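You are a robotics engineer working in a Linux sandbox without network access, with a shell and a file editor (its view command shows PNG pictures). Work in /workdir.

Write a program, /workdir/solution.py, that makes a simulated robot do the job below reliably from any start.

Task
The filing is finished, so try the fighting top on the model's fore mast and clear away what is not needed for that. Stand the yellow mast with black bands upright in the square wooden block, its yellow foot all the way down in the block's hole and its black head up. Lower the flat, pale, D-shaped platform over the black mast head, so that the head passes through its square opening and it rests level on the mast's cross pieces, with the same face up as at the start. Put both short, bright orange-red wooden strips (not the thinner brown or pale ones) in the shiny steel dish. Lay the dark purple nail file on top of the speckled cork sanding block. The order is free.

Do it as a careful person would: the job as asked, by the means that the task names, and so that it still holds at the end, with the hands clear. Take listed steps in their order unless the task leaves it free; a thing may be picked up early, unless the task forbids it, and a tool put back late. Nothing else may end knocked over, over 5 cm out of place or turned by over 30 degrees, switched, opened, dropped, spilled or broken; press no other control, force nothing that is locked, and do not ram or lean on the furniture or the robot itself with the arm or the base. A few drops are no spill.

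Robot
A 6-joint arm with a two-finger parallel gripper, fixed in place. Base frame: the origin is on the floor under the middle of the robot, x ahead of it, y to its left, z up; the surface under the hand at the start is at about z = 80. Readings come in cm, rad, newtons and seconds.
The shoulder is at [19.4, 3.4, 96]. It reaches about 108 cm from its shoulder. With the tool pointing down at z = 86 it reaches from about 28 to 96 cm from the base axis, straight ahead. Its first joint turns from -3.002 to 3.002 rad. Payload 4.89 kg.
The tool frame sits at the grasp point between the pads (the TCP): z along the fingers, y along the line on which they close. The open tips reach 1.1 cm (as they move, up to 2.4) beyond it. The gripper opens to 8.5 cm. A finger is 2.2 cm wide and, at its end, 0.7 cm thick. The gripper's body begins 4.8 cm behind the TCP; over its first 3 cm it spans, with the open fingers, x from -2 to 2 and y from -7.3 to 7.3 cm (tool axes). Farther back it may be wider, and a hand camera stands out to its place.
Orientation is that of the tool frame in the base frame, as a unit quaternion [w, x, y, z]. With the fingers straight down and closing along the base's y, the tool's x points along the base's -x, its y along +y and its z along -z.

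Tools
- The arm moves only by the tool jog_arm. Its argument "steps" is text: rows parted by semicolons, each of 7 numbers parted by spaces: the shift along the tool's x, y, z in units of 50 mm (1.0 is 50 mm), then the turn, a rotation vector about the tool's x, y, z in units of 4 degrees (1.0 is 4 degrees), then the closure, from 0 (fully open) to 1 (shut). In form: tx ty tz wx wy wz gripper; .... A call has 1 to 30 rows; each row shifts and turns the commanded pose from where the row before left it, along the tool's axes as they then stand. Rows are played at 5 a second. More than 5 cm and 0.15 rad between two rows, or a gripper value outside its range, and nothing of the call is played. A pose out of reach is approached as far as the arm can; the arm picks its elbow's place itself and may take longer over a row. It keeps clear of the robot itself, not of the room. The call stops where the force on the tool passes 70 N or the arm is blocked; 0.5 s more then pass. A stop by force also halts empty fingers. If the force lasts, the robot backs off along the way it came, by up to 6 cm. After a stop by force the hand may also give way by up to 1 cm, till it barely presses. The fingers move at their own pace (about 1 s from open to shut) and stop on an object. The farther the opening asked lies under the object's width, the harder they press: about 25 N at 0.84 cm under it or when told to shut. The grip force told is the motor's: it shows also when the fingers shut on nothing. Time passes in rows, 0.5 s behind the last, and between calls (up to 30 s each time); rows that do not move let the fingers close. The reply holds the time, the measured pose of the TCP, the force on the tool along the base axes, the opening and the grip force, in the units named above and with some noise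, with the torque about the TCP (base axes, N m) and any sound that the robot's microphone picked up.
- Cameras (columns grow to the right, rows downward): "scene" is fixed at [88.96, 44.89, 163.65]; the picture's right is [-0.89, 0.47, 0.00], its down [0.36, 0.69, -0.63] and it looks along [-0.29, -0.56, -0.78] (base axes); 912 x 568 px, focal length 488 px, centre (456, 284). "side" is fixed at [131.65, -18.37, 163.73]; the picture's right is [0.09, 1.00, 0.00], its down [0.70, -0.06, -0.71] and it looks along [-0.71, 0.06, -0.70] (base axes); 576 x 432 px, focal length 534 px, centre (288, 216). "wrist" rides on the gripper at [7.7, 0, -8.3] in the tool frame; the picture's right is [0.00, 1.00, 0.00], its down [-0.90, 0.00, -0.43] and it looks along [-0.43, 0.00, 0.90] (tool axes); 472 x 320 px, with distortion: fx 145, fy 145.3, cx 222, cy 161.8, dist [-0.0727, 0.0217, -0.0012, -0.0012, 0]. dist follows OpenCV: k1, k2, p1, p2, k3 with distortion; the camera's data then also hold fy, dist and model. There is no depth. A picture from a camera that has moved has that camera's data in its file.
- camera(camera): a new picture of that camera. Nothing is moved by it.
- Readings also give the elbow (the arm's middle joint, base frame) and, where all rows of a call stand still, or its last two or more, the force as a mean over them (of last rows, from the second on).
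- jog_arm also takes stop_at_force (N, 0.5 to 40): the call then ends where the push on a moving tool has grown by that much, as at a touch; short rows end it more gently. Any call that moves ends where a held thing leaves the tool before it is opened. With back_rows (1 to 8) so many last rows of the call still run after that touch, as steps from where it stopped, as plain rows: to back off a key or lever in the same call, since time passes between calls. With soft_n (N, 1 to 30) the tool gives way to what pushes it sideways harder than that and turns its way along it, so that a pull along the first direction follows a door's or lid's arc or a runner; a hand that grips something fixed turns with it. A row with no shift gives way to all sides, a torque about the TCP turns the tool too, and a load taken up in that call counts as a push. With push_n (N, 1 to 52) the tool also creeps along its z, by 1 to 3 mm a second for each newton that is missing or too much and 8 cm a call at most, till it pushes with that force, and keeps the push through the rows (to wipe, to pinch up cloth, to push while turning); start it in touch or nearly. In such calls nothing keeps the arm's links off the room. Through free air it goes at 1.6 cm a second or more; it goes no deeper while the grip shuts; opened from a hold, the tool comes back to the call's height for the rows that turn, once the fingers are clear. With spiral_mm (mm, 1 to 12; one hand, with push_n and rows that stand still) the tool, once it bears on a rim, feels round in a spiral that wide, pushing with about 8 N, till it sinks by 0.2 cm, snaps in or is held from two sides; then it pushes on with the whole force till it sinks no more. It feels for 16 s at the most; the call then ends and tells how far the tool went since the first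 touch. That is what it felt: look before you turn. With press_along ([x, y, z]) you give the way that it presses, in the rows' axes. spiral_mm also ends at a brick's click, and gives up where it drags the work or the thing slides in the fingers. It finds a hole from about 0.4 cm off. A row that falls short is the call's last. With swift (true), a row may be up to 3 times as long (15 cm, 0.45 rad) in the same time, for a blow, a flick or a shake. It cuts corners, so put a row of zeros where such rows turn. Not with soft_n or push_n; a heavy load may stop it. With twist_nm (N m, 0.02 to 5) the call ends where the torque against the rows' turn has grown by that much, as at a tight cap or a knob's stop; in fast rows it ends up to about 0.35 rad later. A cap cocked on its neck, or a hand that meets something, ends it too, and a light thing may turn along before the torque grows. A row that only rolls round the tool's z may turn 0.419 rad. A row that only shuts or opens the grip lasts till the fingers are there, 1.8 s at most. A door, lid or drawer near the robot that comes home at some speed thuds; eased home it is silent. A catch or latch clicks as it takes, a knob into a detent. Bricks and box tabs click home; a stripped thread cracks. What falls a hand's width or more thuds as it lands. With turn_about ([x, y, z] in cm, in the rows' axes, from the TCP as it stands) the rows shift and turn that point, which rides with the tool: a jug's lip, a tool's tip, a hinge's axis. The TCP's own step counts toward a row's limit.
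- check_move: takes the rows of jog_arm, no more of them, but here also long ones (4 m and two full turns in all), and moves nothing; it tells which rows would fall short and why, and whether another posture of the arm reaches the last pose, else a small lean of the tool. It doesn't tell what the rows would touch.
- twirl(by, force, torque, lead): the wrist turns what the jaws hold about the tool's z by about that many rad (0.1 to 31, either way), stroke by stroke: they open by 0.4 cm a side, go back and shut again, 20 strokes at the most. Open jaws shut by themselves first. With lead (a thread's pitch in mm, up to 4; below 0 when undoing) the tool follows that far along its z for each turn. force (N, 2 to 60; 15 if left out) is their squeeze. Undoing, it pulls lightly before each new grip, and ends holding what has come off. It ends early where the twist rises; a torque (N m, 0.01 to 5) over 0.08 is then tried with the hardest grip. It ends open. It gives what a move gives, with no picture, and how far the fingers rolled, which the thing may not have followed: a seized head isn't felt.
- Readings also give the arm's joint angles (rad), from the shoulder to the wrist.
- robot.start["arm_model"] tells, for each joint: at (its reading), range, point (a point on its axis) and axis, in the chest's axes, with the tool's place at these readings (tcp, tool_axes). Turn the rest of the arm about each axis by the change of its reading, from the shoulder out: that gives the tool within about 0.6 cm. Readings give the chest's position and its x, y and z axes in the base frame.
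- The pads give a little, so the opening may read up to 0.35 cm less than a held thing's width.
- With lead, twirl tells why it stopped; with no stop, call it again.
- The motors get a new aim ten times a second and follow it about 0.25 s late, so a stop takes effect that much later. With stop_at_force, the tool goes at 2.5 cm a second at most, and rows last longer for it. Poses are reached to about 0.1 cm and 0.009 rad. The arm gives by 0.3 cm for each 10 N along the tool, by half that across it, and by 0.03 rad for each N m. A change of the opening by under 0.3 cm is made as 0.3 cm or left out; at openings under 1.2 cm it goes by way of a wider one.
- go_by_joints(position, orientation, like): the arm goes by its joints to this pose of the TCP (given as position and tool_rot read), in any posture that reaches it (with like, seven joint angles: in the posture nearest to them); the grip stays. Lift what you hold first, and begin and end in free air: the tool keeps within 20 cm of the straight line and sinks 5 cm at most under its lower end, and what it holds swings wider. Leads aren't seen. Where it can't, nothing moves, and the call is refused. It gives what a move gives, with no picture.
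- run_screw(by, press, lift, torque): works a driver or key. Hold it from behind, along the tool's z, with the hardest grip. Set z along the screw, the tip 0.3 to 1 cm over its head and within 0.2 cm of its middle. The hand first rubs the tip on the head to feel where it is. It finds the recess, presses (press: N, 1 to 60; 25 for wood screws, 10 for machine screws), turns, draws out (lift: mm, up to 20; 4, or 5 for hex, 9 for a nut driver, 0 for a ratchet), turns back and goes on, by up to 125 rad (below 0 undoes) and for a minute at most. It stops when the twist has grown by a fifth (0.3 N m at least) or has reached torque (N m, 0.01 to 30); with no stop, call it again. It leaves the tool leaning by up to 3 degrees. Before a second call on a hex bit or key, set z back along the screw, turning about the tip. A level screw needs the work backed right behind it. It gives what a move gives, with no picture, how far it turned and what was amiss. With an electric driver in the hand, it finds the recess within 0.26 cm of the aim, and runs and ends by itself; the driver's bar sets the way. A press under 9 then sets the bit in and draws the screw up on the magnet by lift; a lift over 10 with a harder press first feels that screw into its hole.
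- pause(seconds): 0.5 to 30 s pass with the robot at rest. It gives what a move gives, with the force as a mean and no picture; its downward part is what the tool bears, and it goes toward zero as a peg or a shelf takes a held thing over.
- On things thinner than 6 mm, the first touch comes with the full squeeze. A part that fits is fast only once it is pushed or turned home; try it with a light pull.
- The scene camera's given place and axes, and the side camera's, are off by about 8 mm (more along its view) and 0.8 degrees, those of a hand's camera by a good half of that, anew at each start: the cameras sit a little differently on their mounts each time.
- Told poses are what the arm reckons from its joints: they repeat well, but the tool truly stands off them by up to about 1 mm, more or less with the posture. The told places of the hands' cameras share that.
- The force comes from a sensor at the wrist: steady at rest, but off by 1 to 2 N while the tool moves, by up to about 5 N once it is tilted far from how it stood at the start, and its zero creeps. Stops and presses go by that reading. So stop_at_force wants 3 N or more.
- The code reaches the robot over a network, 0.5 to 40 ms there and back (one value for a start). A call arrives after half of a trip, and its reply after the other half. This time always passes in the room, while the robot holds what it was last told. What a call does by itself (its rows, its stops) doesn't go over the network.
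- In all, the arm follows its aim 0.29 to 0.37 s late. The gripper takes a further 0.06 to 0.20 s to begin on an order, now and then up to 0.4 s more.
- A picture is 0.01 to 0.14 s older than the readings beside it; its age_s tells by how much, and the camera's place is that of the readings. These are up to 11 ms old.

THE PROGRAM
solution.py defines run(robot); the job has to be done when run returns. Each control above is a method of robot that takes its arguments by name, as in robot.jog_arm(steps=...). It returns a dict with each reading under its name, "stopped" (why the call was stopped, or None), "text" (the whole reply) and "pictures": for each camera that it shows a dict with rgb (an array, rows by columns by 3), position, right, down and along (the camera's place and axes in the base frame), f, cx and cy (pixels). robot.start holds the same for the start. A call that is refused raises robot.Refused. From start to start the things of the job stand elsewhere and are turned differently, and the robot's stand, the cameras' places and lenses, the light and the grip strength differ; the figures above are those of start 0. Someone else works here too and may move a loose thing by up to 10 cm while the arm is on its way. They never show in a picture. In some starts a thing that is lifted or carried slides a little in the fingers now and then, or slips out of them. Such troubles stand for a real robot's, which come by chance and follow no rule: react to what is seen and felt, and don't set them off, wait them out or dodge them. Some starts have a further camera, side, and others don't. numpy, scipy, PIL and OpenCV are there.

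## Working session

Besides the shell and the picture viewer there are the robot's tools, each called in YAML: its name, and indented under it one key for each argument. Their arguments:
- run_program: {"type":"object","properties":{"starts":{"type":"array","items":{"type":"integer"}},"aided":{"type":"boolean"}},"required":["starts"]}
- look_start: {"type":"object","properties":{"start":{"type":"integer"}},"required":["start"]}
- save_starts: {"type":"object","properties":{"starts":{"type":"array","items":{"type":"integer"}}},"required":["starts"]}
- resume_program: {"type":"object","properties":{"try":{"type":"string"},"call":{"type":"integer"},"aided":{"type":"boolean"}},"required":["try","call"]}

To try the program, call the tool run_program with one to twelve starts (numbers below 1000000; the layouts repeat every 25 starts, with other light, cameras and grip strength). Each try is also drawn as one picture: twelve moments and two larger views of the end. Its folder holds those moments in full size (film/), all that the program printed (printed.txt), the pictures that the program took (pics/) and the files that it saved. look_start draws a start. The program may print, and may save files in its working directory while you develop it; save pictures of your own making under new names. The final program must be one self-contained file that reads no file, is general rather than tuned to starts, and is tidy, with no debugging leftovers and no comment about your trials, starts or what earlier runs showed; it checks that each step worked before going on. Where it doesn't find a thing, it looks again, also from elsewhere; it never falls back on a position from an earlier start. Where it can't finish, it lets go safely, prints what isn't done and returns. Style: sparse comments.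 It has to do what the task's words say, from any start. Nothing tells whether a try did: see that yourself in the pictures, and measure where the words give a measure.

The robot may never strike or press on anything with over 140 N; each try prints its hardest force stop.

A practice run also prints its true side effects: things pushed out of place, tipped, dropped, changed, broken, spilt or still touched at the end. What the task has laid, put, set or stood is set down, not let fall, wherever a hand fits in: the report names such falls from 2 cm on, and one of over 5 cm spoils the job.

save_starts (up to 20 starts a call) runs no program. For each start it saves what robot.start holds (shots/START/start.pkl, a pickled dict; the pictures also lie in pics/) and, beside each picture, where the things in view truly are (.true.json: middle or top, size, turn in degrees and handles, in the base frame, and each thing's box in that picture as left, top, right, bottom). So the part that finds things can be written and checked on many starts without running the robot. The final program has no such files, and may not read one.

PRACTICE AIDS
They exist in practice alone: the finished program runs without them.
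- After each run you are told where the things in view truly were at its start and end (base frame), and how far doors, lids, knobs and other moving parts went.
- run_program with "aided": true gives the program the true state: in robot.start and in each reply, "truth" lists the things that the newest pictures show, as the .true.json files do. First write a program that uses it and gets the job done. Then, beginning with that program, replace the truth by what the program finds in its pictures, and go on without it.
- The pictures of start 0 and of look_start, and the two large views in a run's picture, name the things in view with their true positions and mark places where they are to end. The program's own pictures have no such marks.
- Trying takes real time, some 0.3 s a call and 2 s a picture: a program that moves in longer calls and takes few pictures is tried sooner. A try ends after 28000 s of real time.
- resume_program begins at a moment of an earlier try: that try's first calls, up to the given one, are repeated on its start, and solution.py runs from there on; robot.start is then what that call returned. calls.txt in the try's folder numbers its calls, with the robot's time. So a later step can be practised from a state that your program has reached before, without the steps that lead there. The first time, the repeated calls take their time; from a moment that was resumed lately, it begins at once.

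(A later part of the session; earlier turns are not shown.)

View /workdir/v/c1.png

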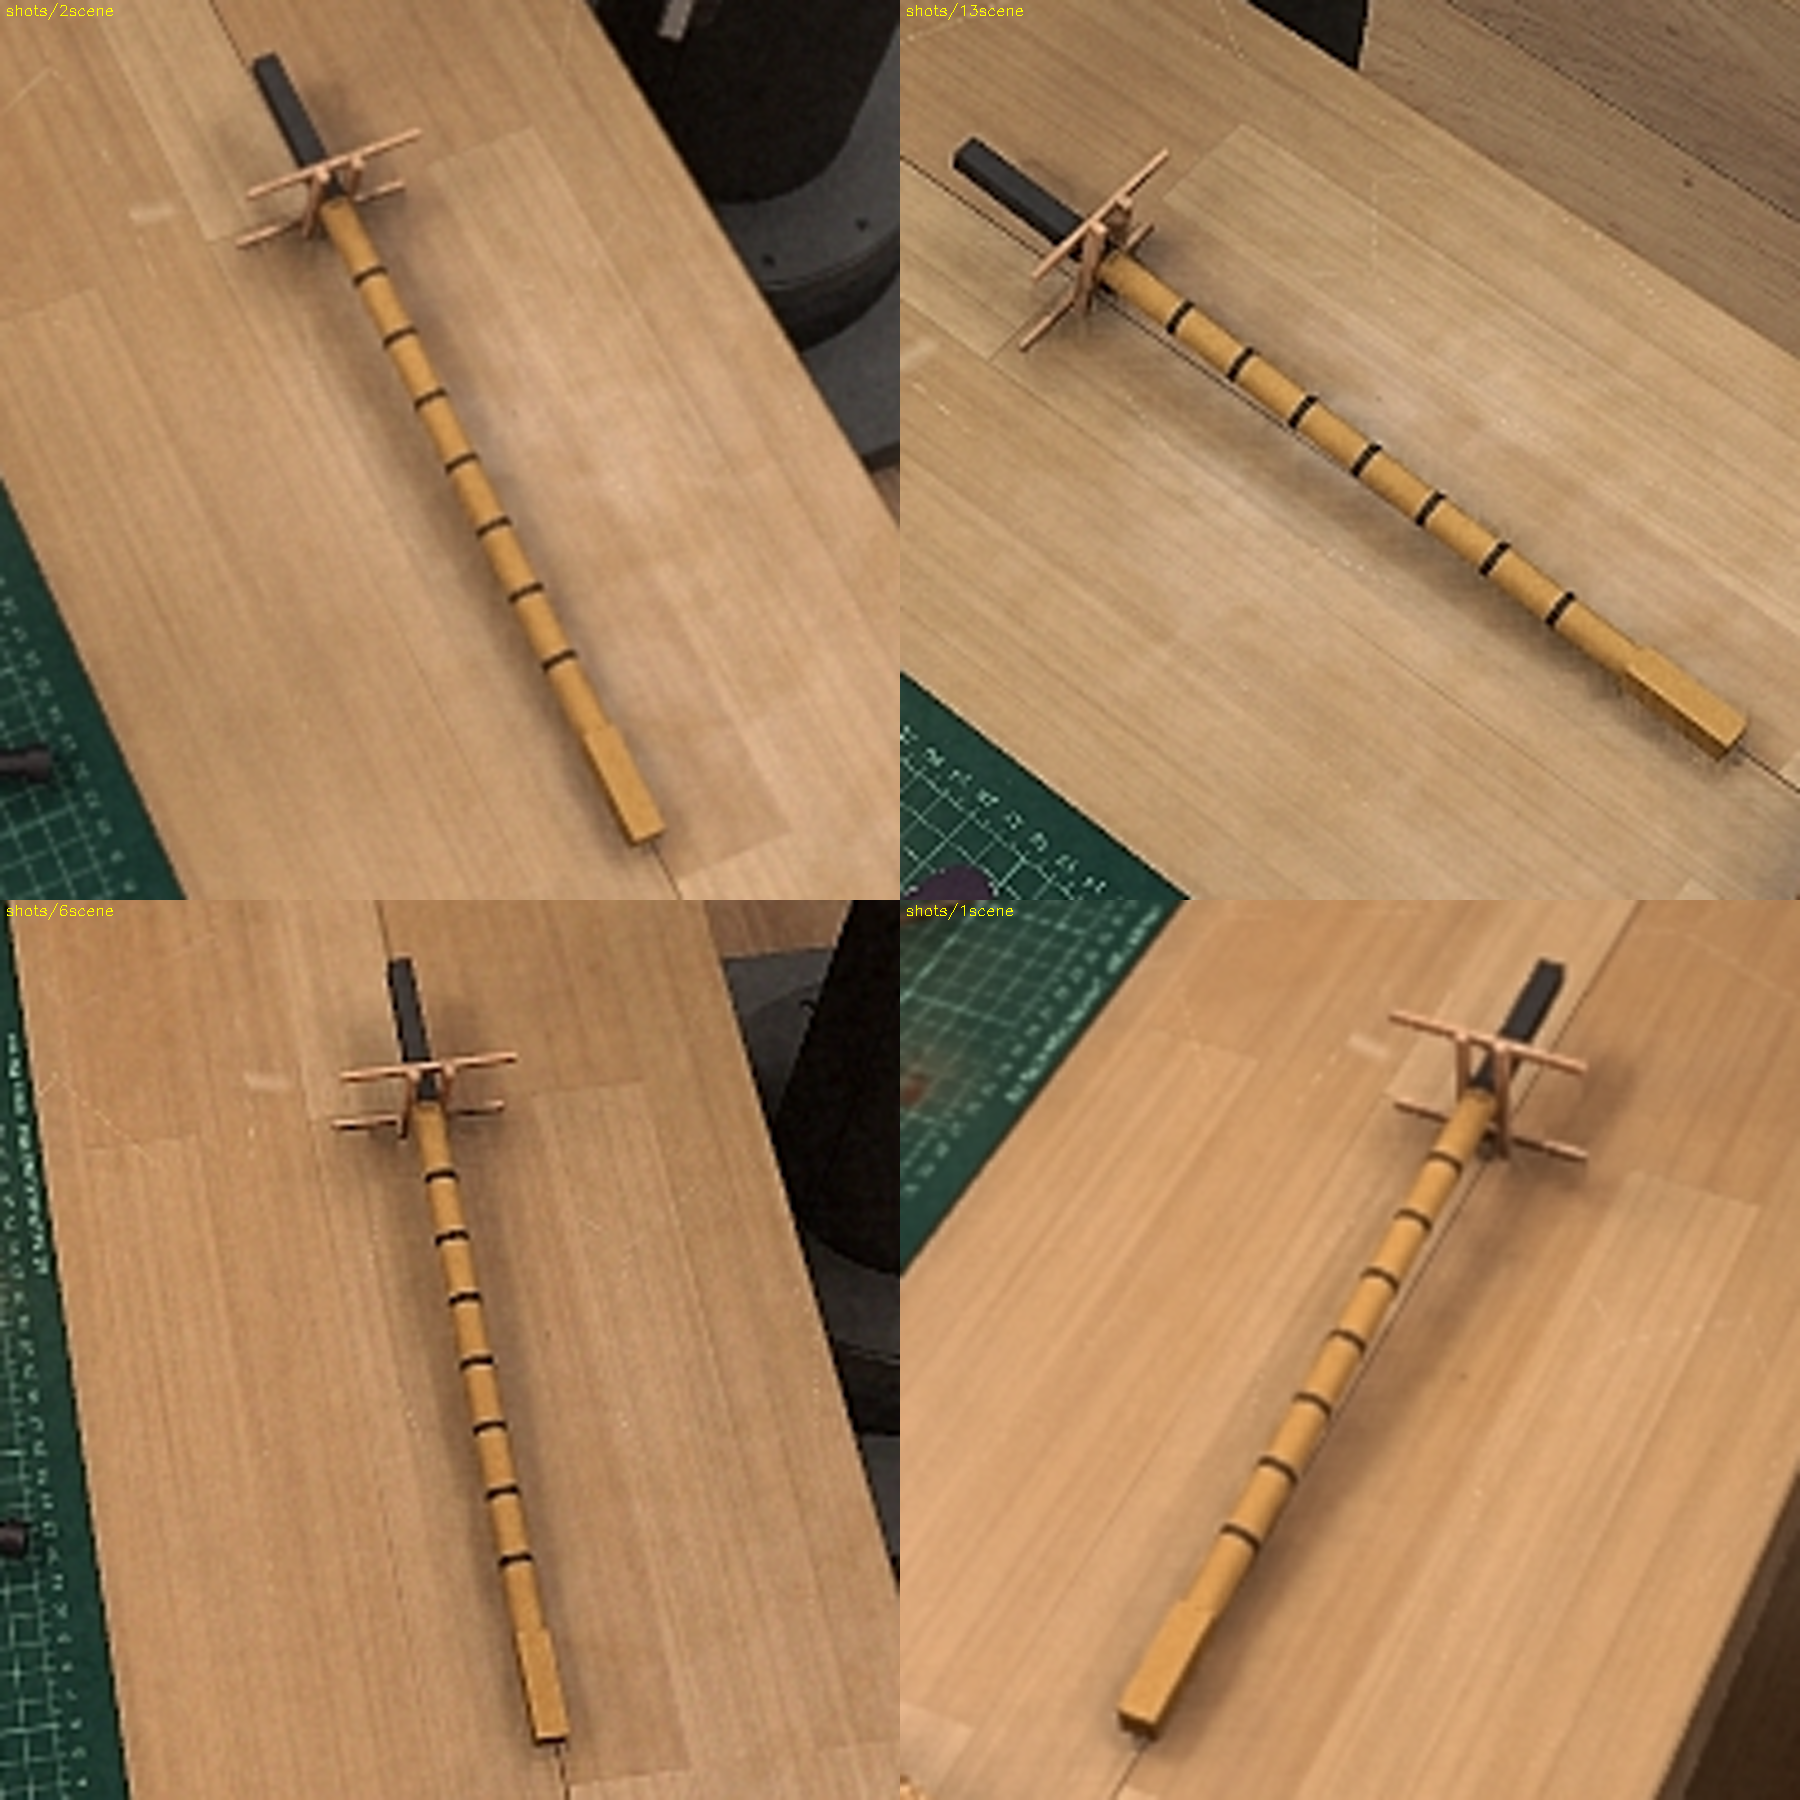

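View /workdir/v/c2.png

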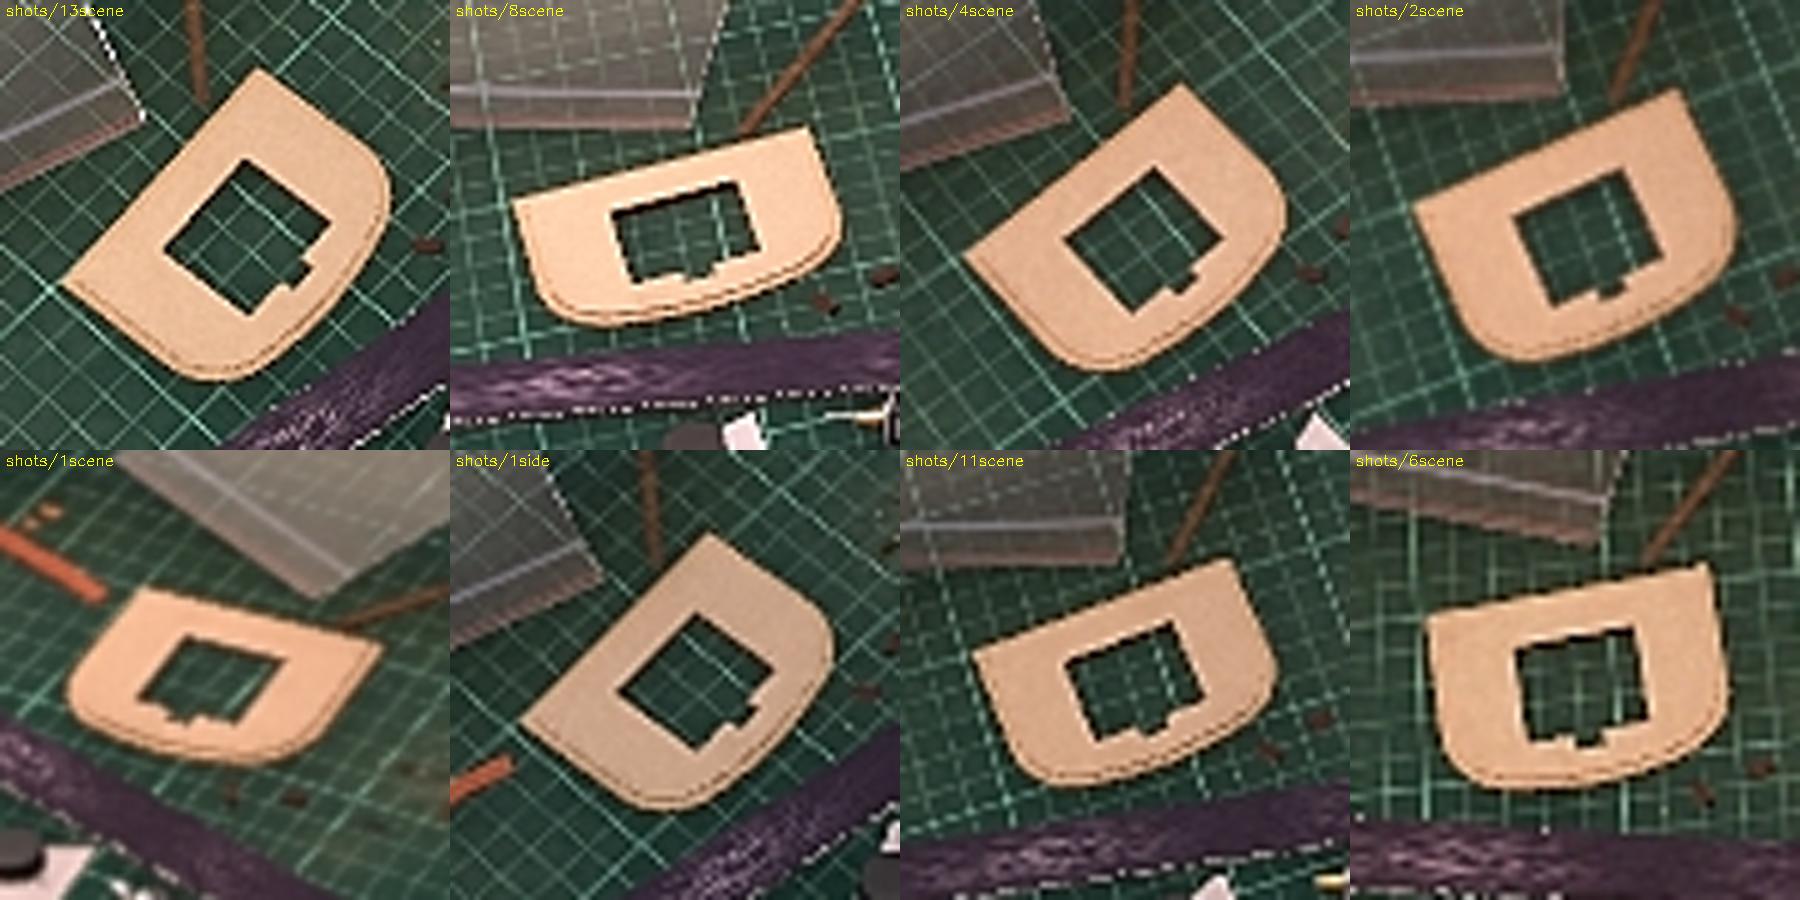

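```bash
cd /workdir; cat > exlib.py <<'E'
import numpy as np, pickle, time
from scipy.spatial.transform import Rotation as Rot
def Rq(q): return Rot.from_quat([q[1],q[2],q[3],q[0]]).as_matrix()
def down(yaw, pitch=0.0):
    """camera side (tool x) toward yaw; pitch>0 turns the camera toward straight down"""
    x=np.array([np.cos(yaw),np.sin(yaw),0]); z=np.array([0,0,-1.]); R=np.c_[x,np.cross(z,x),z]
    return R@Rot.from_rotvec([0,pitch,0]).as_matrix()
class A:
    def __init__(s,robot):
        s.r=robot; s.g=0.0; s.log=[]; s.upd(robot.start)
    def upd(s,o):
        s.o=o; s.p=np.array(o['position'],float); s.R=Rq(o['tool_rot']); return o
    def rows(s,p,R,g,step=4.0,ang=0.13):
        w=Rot.from_matrix(s.R.T@R).as_rotvec(); d=np.array(p)-s.p
        n=max(1,int(np.ceil(max(np.linalg.norm(d)/step,np.linalg.norm(w)/ang))))
        out=[];Rk=s.R
        for k in range(n):
            out.append([*(Rk.T@d/n/5),*(np.degrees(w)/n/4),g]); Rk=Rk@Rot.from_rotvec(w/n).as_matrix()
        return out
    def jog(s,rows,**k):
        t=time.time()
        o=s.upd(s.r.jog_arm(steps='; '.join(' '.join('%.5f'%v for v in r) for r in rows),**k))
        print('jog',len(rows),k,'t',o['time_s'],o['position'],o['tool_rot'],'F',o['contact_force'],'w',o['grip_width'],o['grasp_force'],o['stopped'],list(o.get('pictures',{})),'real %.1f'%(time.time()-t))
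        return o
    def go(s,p,R=None,g=None,step=4.0,still=1,**k):
        if g is not None: s.g=g
        R=s.R if R is None else R
        rows=s.rows(p,R,s.g,step)+[[0]*6+[s.g]]*still
        for i in range(0,len(rows),30): o=s.jog(rows[i:i+30],**k)
        print('   err',np.round(s.p-p,2),np.round(np.degrees(Rot.from_matrix(s.R.T@R).as_rotvec()),2))
        return o
    def grip(s,g,n=1):
        s.g=g; return s.jog([[0]*6+[g]]*n)
    def shot(s,tag,cam='wrist'):
        t=time.time(); o=s.r.camera(camera=cam); print('shot',tag,'real %.1f'%(time.time()-t),o.get('position'),o.get('time_s'))
        s.log.append((tag,cam,o,s.o if 'position' not in o else None)); return o
    def save(s): pickle.dump(s.log,open('log.pkl','wb'))
E
cat exlib.py > solution.py; cat >> solution.py <<'E'
def run(robot):
    a=A(robot); T={}
    for t in robot.start['truth']: T.setdefault(t['name'],t)
    o=a.shot('start'); print(o['text']); print(o.keys())
    D=np.radians
    o=a.go([60,-35,104],down(D(180),0.44)); print(o['text']); a.shot('mat1')
    a.go([62,-35,96],down(D(180),0.0)); a.shot('mat2')
    a.go([66,-40,96],down(D(100),0.0)); a.shot('mat3')
    a.go([66,-40,96],down(D(180),0.0))
    a.go([66,-30,96],down(D(260),0.0)); a.shot('mat4')
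    a.go([66,-30,96],down(D(180),0.0))
    for g in (0.25,0.5,0.75,1.0):
        a.grip(g); a.shot('g%.2f'%g)
    # touch
    for g in (1.0,0.85,0.7,0.5,0.3,0.15,0.0):
        a.go([52,-43,84],down(D(180)),g=g,still=4)
        o=a.go([52,-43,80.5],step=0.2,stop_at_force=4,still=0); print(o['text'])
        o=robot.pause(seconds=0.5); a.upd(o); print(o['position'],o['contact_force'])
    a.go([52,-43,92],g=0)
    b=np.array(T['mast holding block']['centre'])
    a.go([b[0],b[1],92],down(D(135))); a.shot('block1')
    a.go([b[0],b[1],86.5],down(D(135))); a.shot('block2')
    R=down(D(135),0.44); c=R@np.array([7.7,0,-8.3])
    a.go([b[0]-c[0],b[1]-c[1],87.0],R); a.shot('block3')
    a.go([b[0],b[1],92],down(D(135)))
    m=np.array(T['fore mast']['centre']); u=np.array([-.707,-.707,0])
    a.go([m[0],m[1],92],down(D(135))); a.shot('mast1')
    for k,(d,z) in enumerate(((10,88),(0,85),(-11,83.5))):
        q=m+u*d; a.go([q[0],q[1],90],down(D(135))); a.go([q[0],q[1],z]); a.shot('mastc%d'%k); a.go([q[0],q[1],90])
    for nm in ('fighting top','notched trestletree','nail file','sanding block','parts dish'):
        t=T[nm]; q=np.array(t.get('centre',t.get('top')))
        a.go([q[0],q[1],94],down(D(180))); a.shot(nm+'1')
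        a.go([q[0],q[1],q[2]+5]); a.shot(nm+'2'); a.go([q[0],q[1],94])
    a.save()
E
```

```text
(no output)
```

run_program:
  starts: [0]
  aided: true

```text
start 0: the program ran to its end; ended at 112 s after 87 calls; force stops 0; side effects: none; picture: runs/002_start0/film.png
truly, at the start (base frame, cm): fore mast middle [61.7, -4.8, 81.8], turned 45.0 degrees; mast block socket top [42.4, -28.3, 80.8], turned -135.0 degrees; fighting top middle [77.9, -46.0, 80.5], turned -72.0 degrees; mast crosstrees top [55.0, -11.5, 82.6], turned 45.0 degrees; notched trestletree middle [59.5, -48.6, 80.5], turned 111.0 degrees; parts dish top [24.3, -40.9, 81.0], turned -16.0 degrees; notched trestletree middle [64.4, -47.5, 80.5], turned -95.0 degrees; nail file middle [80.0, -23.5, 80.5], turned -57.0 degrees; sanding block middle [86.6, 16.2, 81.5], turned 33.0 degrees; drill switch middle [48.4, -70.0, 97.7], turned to -12.0 degrees (shut -12.0, open 12.0); steel parts dish middle [24.3, -40.9, 81.5], turned -16.0 degrees; drill feed lever middle [45.4, -76.2, 102.1], turned to -0.0 degrees (shut 0.0, open 60.0); cotton rag middle [38.3, -59.3, 80.1], its own corners [[36.8, -50.1, 80.1], [36.8, -50.2, 80.3], [47.2, -61.0, 80.2], [47.2, -60.8, 80.1]], 52% lying open; drill quill middle [49.5, -73.5, 95.1], slid to -0.0 (shut 0.0, open 3.0); mast holding block middle [42.4, -28.3, 82.1], turned -135.0 degrees; drill chuck middle [49.5, -73.5, 89.9], turned to 0.0 degrees (shut 0.0, open 360.0)
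truly, at the end (base frame, cm): fore mast middle [61.7, -4.8, 81.8], turned 45.0 degrees; mast block socket top [42.4, -28.3, 80.8], turned -135.0 degrees; fighting top middle [77.9, -46.0, 80.5], turned -72.0 degrees; mast crosstrees top [55.0, -11.5, 82.6], turned 45.0 degrees; notched trestletree middle [59.5, -48.6, 80.5], turned 111.0 degrees; parts dish top [24.3, -40.9, 81.0], turned -16.0 degrees; notched trestletree middle [64.4, -47.5, 80.5], turned -95.0 degrees; nail file middle [80.0, -23.5, 80.5], turned -57.0 degrees; sanding block middle [86.6, 16.2, 81.5], turned 33.0 degrees; steel parts dish middle [24.3, -40.9, 81.5], turned -16.0 degrees; mast holding block middle [42.4, -28.3, 82.1], turned -135.0 degrees; cotton rag middle [38.3, -59.3, 80.1], its own corners [[36.8, -50.1, 80.1], [36.8, -50.2, 80.3], [47.2, -61.0, 80.2], [47.2, -60.8, 80.1]], 52% lying open; drill switch middle [48.4, -70.0, 97.7], turned to -12.0 degrees (shut -12.0, open 12.0); fore yard middle [13.8, -76.0, 80.4], turned -134.0 degrees; drill quill middle [49.5, -73.5, 95.1], slid to -0.0 (shut 0.0, open 3.0); drill chuck middle [49.5, -73.5, 89.9], turned to 0.0 degrees (shut 0.0, open 360.0)
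truly, parts that move: drill switch turns from -12 (shut) to 12 (open) degrees: -12 at the start, -12 to -12 on the way, -12 at the end; drill feed lever turns from 0 (shut) to 60 (open) degrees: -0 at the start, -0 to -0 on the way, -0 at the end; drill quill slides from 0 (shut) to 30 (open) mm: -0 at the start, -0 to -0 on the way, -0 at the end; drill chuck turns from 0 (shut) to 360 (open) degrees: 0 at the start, 0 to 0 on the way, 0 at the end
87, -46.01, 85.53] [0.001, 0.0, 1.0, -0.003] F [0.0, 0.2, 0.2] w 8.49 0.1 None [] real 1.0
   err [-0.03 -0.01  0.03] [-0.23 -0.    0.  ]
shot fighting top2 real 0.4 None None
jog 4 {} t 88.0 [77.96, -46.01, 93.97] [0.001, 0.0, 1.0, -0.003] F [0.2, -0.1, 0.1] w 8.49 0.0 None [] real 1.0
   err [ 0.06 -0.01 -0.03] [0. 0. 0.]
jog 6 {} t 89.9 [59.45, -48.57, 93.98] [-0.001, 0.0, 1.0, 0.0] F [0.6, 0.2, 0.0] w 8.49 0.1 None [] real 1.5
   err [-0.05  0.03 -0.02] [-0.   -0.11  0.  ]
shot notched trestletree1 real 0.6 None None
jog 4 {} t 91.3 [59.5, -48.57, 85.54] [-0.001, 0.0, 1.0, 0.0] F [0.2, -0.2, 0.6] w 8.49 0.0 None [] real 1.1
   err [0.   0.03 0.04] [0. 0. 0.]
shot notched trestletree2 real 0.6 None None
jog 4 {} t 92.7 [59.51, -48.58, 94.0] [-0.001, 0.0, 1.0, 0.0] F [0.3, 0.0, -0.4] w 8.49 0.1 None [] real 1.0
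   err [0.01 0.02 0.  ] [0. 0. 0.]
jog 10 {} t 95.5 [80.08, -23.51, 94.05] [0.0, 0.0, 1.0, 0.003] F [0.0, -0.5, 0.1] w 8.49 0.1 None [] real 1.8
   err [ 0.08 -0.01  0.05] [ 0.34 -0.    0.  ]
shot nail file1 real 0.6 None None
jog 4 {} t 96.9 [80.04, -23.57, 85.5] [0.0, 0.001, 1.0, 0.003] F [-0.1, -0.1, 0.2] w 8.49 0.0 None [] real 1.0
   err [ 0.04 -0.07  0.  ] [-0.    0.   -0.11]
shot nail file2 real 0.5 None None
jog 4 {} t 98.3 [80.01, -23.47, 94.02] [0.0, 0.001, 1.0, 0.003] F [0.2, -0.1, -0.8] w 8.49 0.0 None [] real 1.0
   err [0.01 0.03 0.02] [0. 0. 0.]
jog 12 {} t 101.3 [86.48, 16.28, 93.94] [0.0, 0.001, 1.0, 0.001] F [0.1, -0.6, 0.3] w 8.49 0.1 None [] real 2.0
   err [-0.12  0.08 -0.06] [ 0.11 -0.   -0.11]
shot sanding block1 real 0.5 None None
jog 3 {} t 102.6 [86.64, 16.15, 86.43] [0.001, 0.001, 1.0, -0.001] F [0.3, -0.3, 0.5] w 8.49 0.0 None [] real 0.9
   err [ 0.04 -0.05 -0.07] [-0.23  0.11  0.  ]
shot sanding block2 real 0.4 None None
jog 3 {} t 103.8 [86.64, 16.18, 94.03] [0.002, 0.001, 1.0, -0.001] F [0.2, -0.1, -0.2] w 8.49 0.1 None [] real 0.8
   err [ 0.04 -0.02  0.03] [ 0.    0.11 -0.  ]
jog 23 {} t 109.0 [24.52, -41.18, 94.06] [-0.002, -0.004, 1.0, 0.0] F [0.2, 0.5, 0.0] w 8.49 0.1 None [] real 3.3
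   err [ 0.22 -0.28  0.06] [-0.   -0.23  0.46]
shot parts dish1 real 0.5 None None
jog 4 {} t 110.5 [24.33, -40.88, 86.02] [-0.002, -0.004, 1.0, -0.001] F [0.0, -0.2, 0.3] w 8.49 0.0 None [] real 1.0
   err [0.03 0.02 0.02] [-0.11 -0.   -0.  ]
shot parts dish2 real 0.4 None None
jog 3 {} t 111.7 [24.26, -40.92, 94.0] [-0.002, -0.004, 1.0, -0.001] F [0.1, 0.4, -0.3] w 8.49 0.1 None [] real 0.9
   err [-0.04 -0.02  0.  ] [0. 0. 0.]
```

```bash
cd /workdir; ls runs/002_start0 runs/002_start0/pics | head -60; head -150 runs/002_start0/printed.txt | cut -c1-260
```

```text
runs/002_start0:
calls.txt
film
film.png
log.pkl
pics
printed.txt
solution.py

runs/002_start0/pics:
000_scene.json
000_scene.png
000_side.json
000_side.png
000_wrist.json
000_wrist.png
001_wrist.json
001_wrist.png
003_wrist.json
003_wrist.png
005_wrist.json
005_wrist.png
008_wrist.json
008_wrist.png
012_wrist.json
012_wrist.png
015_wrist.json
015_wrist.png
018_wrist.json
018_wrist.png
020_wrist.json
020_wrist.png
022_wrist.json
022_wrist.png
053_wrist.json
053_wrist.png
056_wrist.json
056_wrist.png
058_wrist.json
058_wrist.png
062_wrist.json
062_wrist.png
065_wrist.json
065_wrist.png
070_wrist.json
070_wrist.png
074_wrist.json
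074_wrist.png
078_wrist.json
078_wrist.png
080_wrist.json
080_wrist.png
084_wrist.json
084_wrist.png
086_wrist.json
086_wrist.png
090_wrist.json
090_wrist.png
092_wrist.json
092_wrist.png
shot start real 0.5 None None
taken
dict_keys(['stopped', 'text', 'taken', 'truth', 'pictures'])
jog 9 {} t 2.6 [60.03, -34.96, 103.96] [-0.219, 0.0, 0.976, -0.001] F [0.5, 0.4, 0.7] w 8.51 0.0 None [] real 1.6
   err [ 0.03  0.04 -0.04] [-0.11 -0.08 -0.03]
time_s: 2.6
position: [60.03, -34.96, 103.96]
tool_rot: [-0.219, 0.0, 0.976, -0.001]
contact_force: [0.5, 0.4, 0.7]
ft_torque: [-0.03, 0.02, 0.02]
grip_width: 8.51
grasp_force: 0.0
joint angles: [-0.681, 0.585, 0.0, 1.04, 1.274, 1.845, -0.632]
elbow: [24.71, -14.2, 131.4]
joints allow a turn about the tool's z of: [3.665, -2.269]
chest position: [0.0, 0.02, 96.01]
chest axes: [[1.0, 0.0001, 0.0], [-0.0001, 1.0, 0.0], [0.0, 0.0, 1.0]]
shot mat1 real 0.5 None None
jog 5 {} t 4.2 [62.01, -35.04, 96.03] [-0.001, 0.001, 1.0, 0.001] F [0.0, -0.4, 0.4] w 8.51 0.0 None [] real 1.0
   err [ 0.01 -0.04  0.03] [ 0.11 -0.11 -0.11]
shot mat2 real 0.4 None None
jog 12 {} t 7.3 [66.0, -40.02, 96.07] [0.003, 0.642, 0.767, 0.001] F [0.0, 0.0, 0.0] w 8.51 0.1 None [] real 1.8
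   err [ 0.   -0.02  0.07] [0.31 0.19 0.14]
shot mat3 real 0.7 None None
jog 12 {} t 10.3 [65.96, -39.99, 95.93] [-0.003, 0.0, 1.0, 0.001] F [-0.1, 0.0, -0.3] w 8.51 0.1 None [] real 1.9
   err [-0.04  0.01 -0.07] [ 0.11 -0.34  0.  ]
jog 12 {} t 13.3 [65.99, -30.02, 96.03] [0.002, -0.644, 0.765, -0.001] F [0.0, -0.5, -0.3] w 8.51 0.1 None [] real 1.9
   err [-0.01 -0.02  0.03] [-0.24  0.1   0.18]
shot mat4 real 0.5 None None
jog 12 {} t 16.3 [65.98, -30.02, 96.04] [0.002, 0.004, 1.0, -0.003] F [0.2, -0.6, 0.0] w 8.51 0.1 None [] real 1.9
   err [-0.02 -0.02  0.04] [-0.34  0.23 -0.46]
jog 1 {} t 17.8 [65.98, -30.02, 96.04] [0.002, 0.003, 1.0, -0.003] F [0.2, -0.4, -0.1] w 6.44 0.0 None [] real 0.8
shot g0.25 real 0.4 None None
jog 1 {} t 19.0 [65.98, -30.02, 96.04] [0.002, 0.003, 1.0, -0.003] F [0.2, -0.5, 0.0] w 4.23 0.1 None [] real 0.7
shot g0.50 real 0.5 None None
jog 1 {} t 20.2 [65.97, -30.02, 96.04] [0.002, 0.003, 1.0, -0.003] F [0.2, -0.5, -0.1] w 2.12 0.1 None [] real 0.7
shot g0.75 real 0.4 None None
jog 1 {} t 21.4 [65.97, -30.02, 96.04] [0.002, 0.003, 1.0, -0.003] F [0.4, -0.4, 0.0] w 0.0 19.0 None [] real 0.9
shot g1.00 real 0.4 None None
jog 10 {} t 24.1 [52.02, -42.94, 83.94] [-0.002, -0.002, 1.0, 0.001] F [0.5, -0.1, 0.4] w 0.0 18.6 None [] real 2.1
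   err [ 0.02  0.06 -0.06] [ 0.11 -0.23  0.23]
jog 18 {'stop_at_force': 4} t 26.4 [51.99, -42.93, 82.68] [-0.002, -0.002, 1.0, 0.001] F [-0.1, 0.1, 0.8] w 0.0 19.0 stopped in row 9: the force on the tool changed by as much as was asked; the commanded pose now lies on the row's line, as far along as the too
   err [-0.01  0.07  2.18] [0. 0. 0.]
time_s: 26.4
position: [51.99, -42.93, 82.68]
tool_rot: [-0.002, -0.002, 1.0, 0.001]
contact_force: [-0.1, 0.1, 0.8]
ft_torque: [-0.01, -0.02, 0.02]
grip_width: 0.0
grasp_force: 19.0
joint angles: [-0.965, 0.539, 0.0, 1.742, 2.278, 1.573, -0.969]
elbow: [18.99, -17.49, 132.51]
joints allow a turn about the tool's z of: [4.014, -2.094]
chest position: [0.0, 0.02, 96.01]
chest axes: [[1.0, 0.0, 0.0], [0.0, 1.0, 0.0], [0.0, 0.0, 1.0]]
stopped in row 9: the force on the tool changed by as much as was asked; the commanded pose now lies on the row's line, as far along as the tool got
[51.99, -42.93, 82.68] [0.1, 0.0, 1.0]
jog 5 {} t 29.1 [51.98, -43.01, 84.0] [-0.002, -0.002, 1.0, 0.001] F [0.5, -0.1, -0.1] w 1.29 0.1 None [] real 1.2
   err [-0.02 -0.01  0.  ] [ 0.11 -0.23  0.23]
jog 18 {'stop_at_force': 4} t 31.4 [52.0, -43.02, 82.72] [-0.001, -0.002, 1.0, 0.001] F [0.4, 0.1, 0.6] w 1.29 0.1 stopped in row 9: the force on the tool changed by as much as was asked; the commanded pose now lies on the row's line, as far along as the tool 
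   err [ 0.   -0.02  2.22] [-0.    0.11  0.  ]
time_s: 31.4
position: [52.0, -43.02, 82.72]
tool_rot: [-0.001, -0.002, 1.0, 0.001]
contact_force: [0.4, 0.1, 0.6]
ft_torque: [0.02, 0.04, 0.0]
grip_width: 1.29
grasp_force: 0.1
joint angles: [-0.965, 0.539, 0.0, 1.74, 2.276, 1.573, -0.97]
elbow: [19.0, -17.57, 132.48]
joints allow a turn about the tool's z of: [4.014, -2.094]
chest position: [0.0, 0.02, 96.01]
chest axes: [[1.0, 0.0, 0.0], [0.0, 1.0, 0.0], [0.0, 0.0, 1.0]]
stopped in row 9: the force on the tool changed by as much as was asked; the commanded pose now lies on the row's line, as far along as the tool got
[52.0, -43.02, 82.72] [-0.1, 0.0, 0.7]
jog 5 {} t 34.0 [52.0, -43.0, 83.96] [0.003, 0.004, 1.0, -0.001] F [0.0, -0.2, -0.1] w 2.6 0.1 None [] real 1.2
   err [ 0.    0.   -0.04] [-0.11  0.34 -0.46]
jog 18 {'stop_at_force': 4} t 36.4 [51.99, -43.0, 82.68] [0.002, 0.004, 1.0, -0.001] F [0.9, -0.1, 1.1] w 2.6 0.1 stopped in row 9: the force on the tool changed by as much as was asked; the commanded pose now lies on the row's line, as far along as the tool g
   err [-0.01  0.    2.18] [-0.   -0.11  0.  ]
time_s: 36.4
position: [51.99, -43.0, 82.68]
tool_rot: [0.002, 0.004, 1.0, -0.001]
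contact_force: [0.9, -0.1, 1.1]
ft_torque: [0.01, 0.09, 0.02]
grip_width: 2.6
grasp_force: 0.1
joint angles: [-0.967, 0.538, 0.0, 1.747, 2.288, 1.567, -0.96]
elbow: [18.91, -17.48, 132.49]
joints allow a turn about the tool's z of: [4.014, -2.094]
chest position: [0.0, 0.02, 96.01]
chest axes: [[1.0, 0.0, 0.0], [0.0, 1.0, 0.0], [0.0, 0.0, 1.0]]
stopped in row 9: the force on the tool changed by as much as was asked; the commanded pose now lies on the row's line, as far along as the tool got
[51.99, -43.0, 82.68] [0.6, 0.1, 0.8]
jog 5 {} t 39.0 [52.01, -43.01, 84.02] [-0.002, -0.001, 1.0, 0.001] F [0.0, -0.1, -0.4] w 4.28 0.0 None [] real 1.3
   err [ 0.01 -0.01  0.02] [ 0.11 -0.23  0.11]
jog 18 {'stop_at_force': 4} t 41.6 [51.98, -43.0, 82.52] [-0.002, -0.001, 1.0, 0.001] F [0.1, -0.1, 0.6] w 4.28 0.0 stopped in row 10: the force on the tool changed by as much as was asked; the commanded pose now lies on the row's line, as far along as the too
   err [-0.02  0.    2.02] [0. 0. 0.]
time_s: 41.6
position: [51.98, -43.0, 82.52]
tool_rot: [-0.002, -0.001, 1.0, 0.001]
contact_force: [0.1, -0.1, 0.6]
ft_torque: [0.02, 0.03, 0.02]
grip_width: 4.28
grasp_force: 0.0
joint angles: [-0.965, 0.543, 0.0, 1.74, 2.281, 1.573, -0.967]
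elbow: [19.1, -17.7, 132.41]
joints allow a turn about the tool's z of: [4.014, -2.094]
chest position: [0.0, 0.02, 96.01]
chest axes: [[1.0, 0.0, 0.0], [0.0, 1.0, 0.0], [0.0, 0.0, 1.0]]
stopped in row 10: the force on the tool changed by as much as was asked; the commanded pose now lies on the row's line, as far along as the tool got
[51.99, -43.0, 82.52] [0.1, 0.1, 0.7]
jog 5 {} t 44.2 [52.0, -42.99, 83.95] [0.002, -0.001, 1.0, -0.001] F [0.1, 0.1, -0.3] w 6.0 0.1 None [] real 1.3
   err [ 0.    0.01 -0.05] [-0.11  0.23  0.11]
jog 18 {'stop_at_force': 4} t 47.0 [52.08, -43.03, 82.17] [0.002, -0.001, 1.0, -0.001] F [0.0, 0.1, 0.7] w 6.0 0.1 stopped in row 12: the force on the tool changed by as much as was asked; the commanded pose now lies on the row's line, as far along as the tool
   err [ 0.08 -0.03  1.67] [0. 0. 0.]
time_s: 47.0
position: [52.08, -43.03, 82.17]
tool_rot: [0.002, -0.001, 1.0, -0.001]
contact_force: [0.0, 0.1, 0.7]
ft_torque: [-0.01, 0.02, 0.0]
grip_width: 6.0
grasp_force: 0.1
joint angles: [-0.967, 0.548, 0.0, 1.747, 2.297, 1.569, -0.969]
elbow: [19.11, -17.77, 132.3]
joints allow a turn about the tool's z of: [4.014, -2.094]
chest position: [0.0, 0.02, 96.01]
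chest axes: [[1.0, 0.0, 0.0], [0.0, 1.0, 0.0], [0.0, 0.0, 1.0]]
stopped in row 12: the force on the tool changed by as much as was asked; the commanded pose now lies on the row's line, as far along as the tool got
[52.09, -43.03, 82.17] [0.2, 0.3, 0.5]
jog 5 {} t 49.7 [51.91, -42.94, 84.03] [-0.002, -0.001, 1.0, 0.001] F [0.3, 0.1, -0.1] w 7.29 0.0 None [] real 1.6
   err [-0.09  0.06  0.03] [ 0.11 -0.23  0.11]
jog 18 {'stop_at_force': 4} t 52.9 [52.02, -42.96, 81.83] [-0.002, -0.001, 1.0, 0.001] F [0.2, 0.6, 1.1] w 7.29 0.0 stopped in row 14: the force on the tool changed by as much as was asked; the commanded pose now lies on the row's line, as far along as the too
   err [0.02 0.04 1.33] [0. 0. 0.]
time_s: 52.9
position: [52.02, -42.96, 81.83]
tool_rot: [-0.002, -0.001, 1.0, 0.001]
contact_force: [0.2, 0.6, 1.1]
ft_torque: [-0.03, 0.05, -0.01]
grip_width: 7.29
grasp_force: 0.0
joint angles: [-0.965, 0.553, 0.0, 1.745, 2.295, 1.573, -0.967]
elbow: [19.31, -17.99, 132.22]
joints allow a turn about the tool's z of: [4.014, -2.094]
chest position: [0.0, 0.02, 96.01]
chest axes: [[1.0, 0.0, 0.0], [0.0, 1.0, 0.0], [0.0, 0.0, 1.0]]
stopped in row 14: the force on the tool changed by as much as was asked; the commanded pose now lies on the row's line, as far along as the tool got
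[52.02, -42.97, 81.83] [0.3, 0.5, 0.9]
jog 5 {} t 55.5 [52.02, -42.98, 83.96] [0.002, 0.003, 1.0, -0.001] F [0.2, 0.1, -0.5] w 8.49 0.0 None [] real 1.4
   err [ 0.02  0.02 -0.04] [-0.11  0.23 -0.34]
jog 18 {'stop_at_force': 4} t 59.2 [52.03, -43.0, 81.39] [0.002, 0.003, 1.0, 0.0] F [0.2, -0.7, 0.8] w 8.49 0.1 stopped in row 16: the force on the tool changed by as much as was asked; the commanded pose now lies on the row's line, as far along as the tool go
```

```bash
cd /workdir; cat > showlog.py <<'E'
import pickle,sys,numpy as np,cv2
from PIL import Image
L=pickle.load(open(sys.argv[1],'rb')); out=sys.argv[2]; sc=float(sys.argv[3]); idx=[int(a) for a in sys.argv[4:]] or range(len(L))
ims=[]
for i in idx:
    tag,cam,o,_=L[i]; im=o['pictures'][cam]['rgb']
    im=cv2.resize(im,(int(472*sc),int(320*sc)),interpolation=cv2.INTER_CUBIC); cv2.putText(im,f'{i} {tag}',(5,15),0,0.5,(255,255,0)); ims.append(im)
k=max(1,1900//ims[0].shape[1])
while len(ims)%k: ims.append(ims[0]*0)
Image.fromarray(np.vstack([np.hstack(ims[i:i+k]) for i in range(0,len(ims),k)])).save(out)
E
python3 showlog.py runs/002_start0/log.pkl v/a.png 2 1 2 3 6 8 9;python3 showlog.py runs/002_start0/log.pkl v/b.png 2 10 11 12 13 14 15; python3 showlog.py runs/002_start0/log.pkl v/c.png 2 17 18 19 21 23 25
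```

```text
(no output)
```

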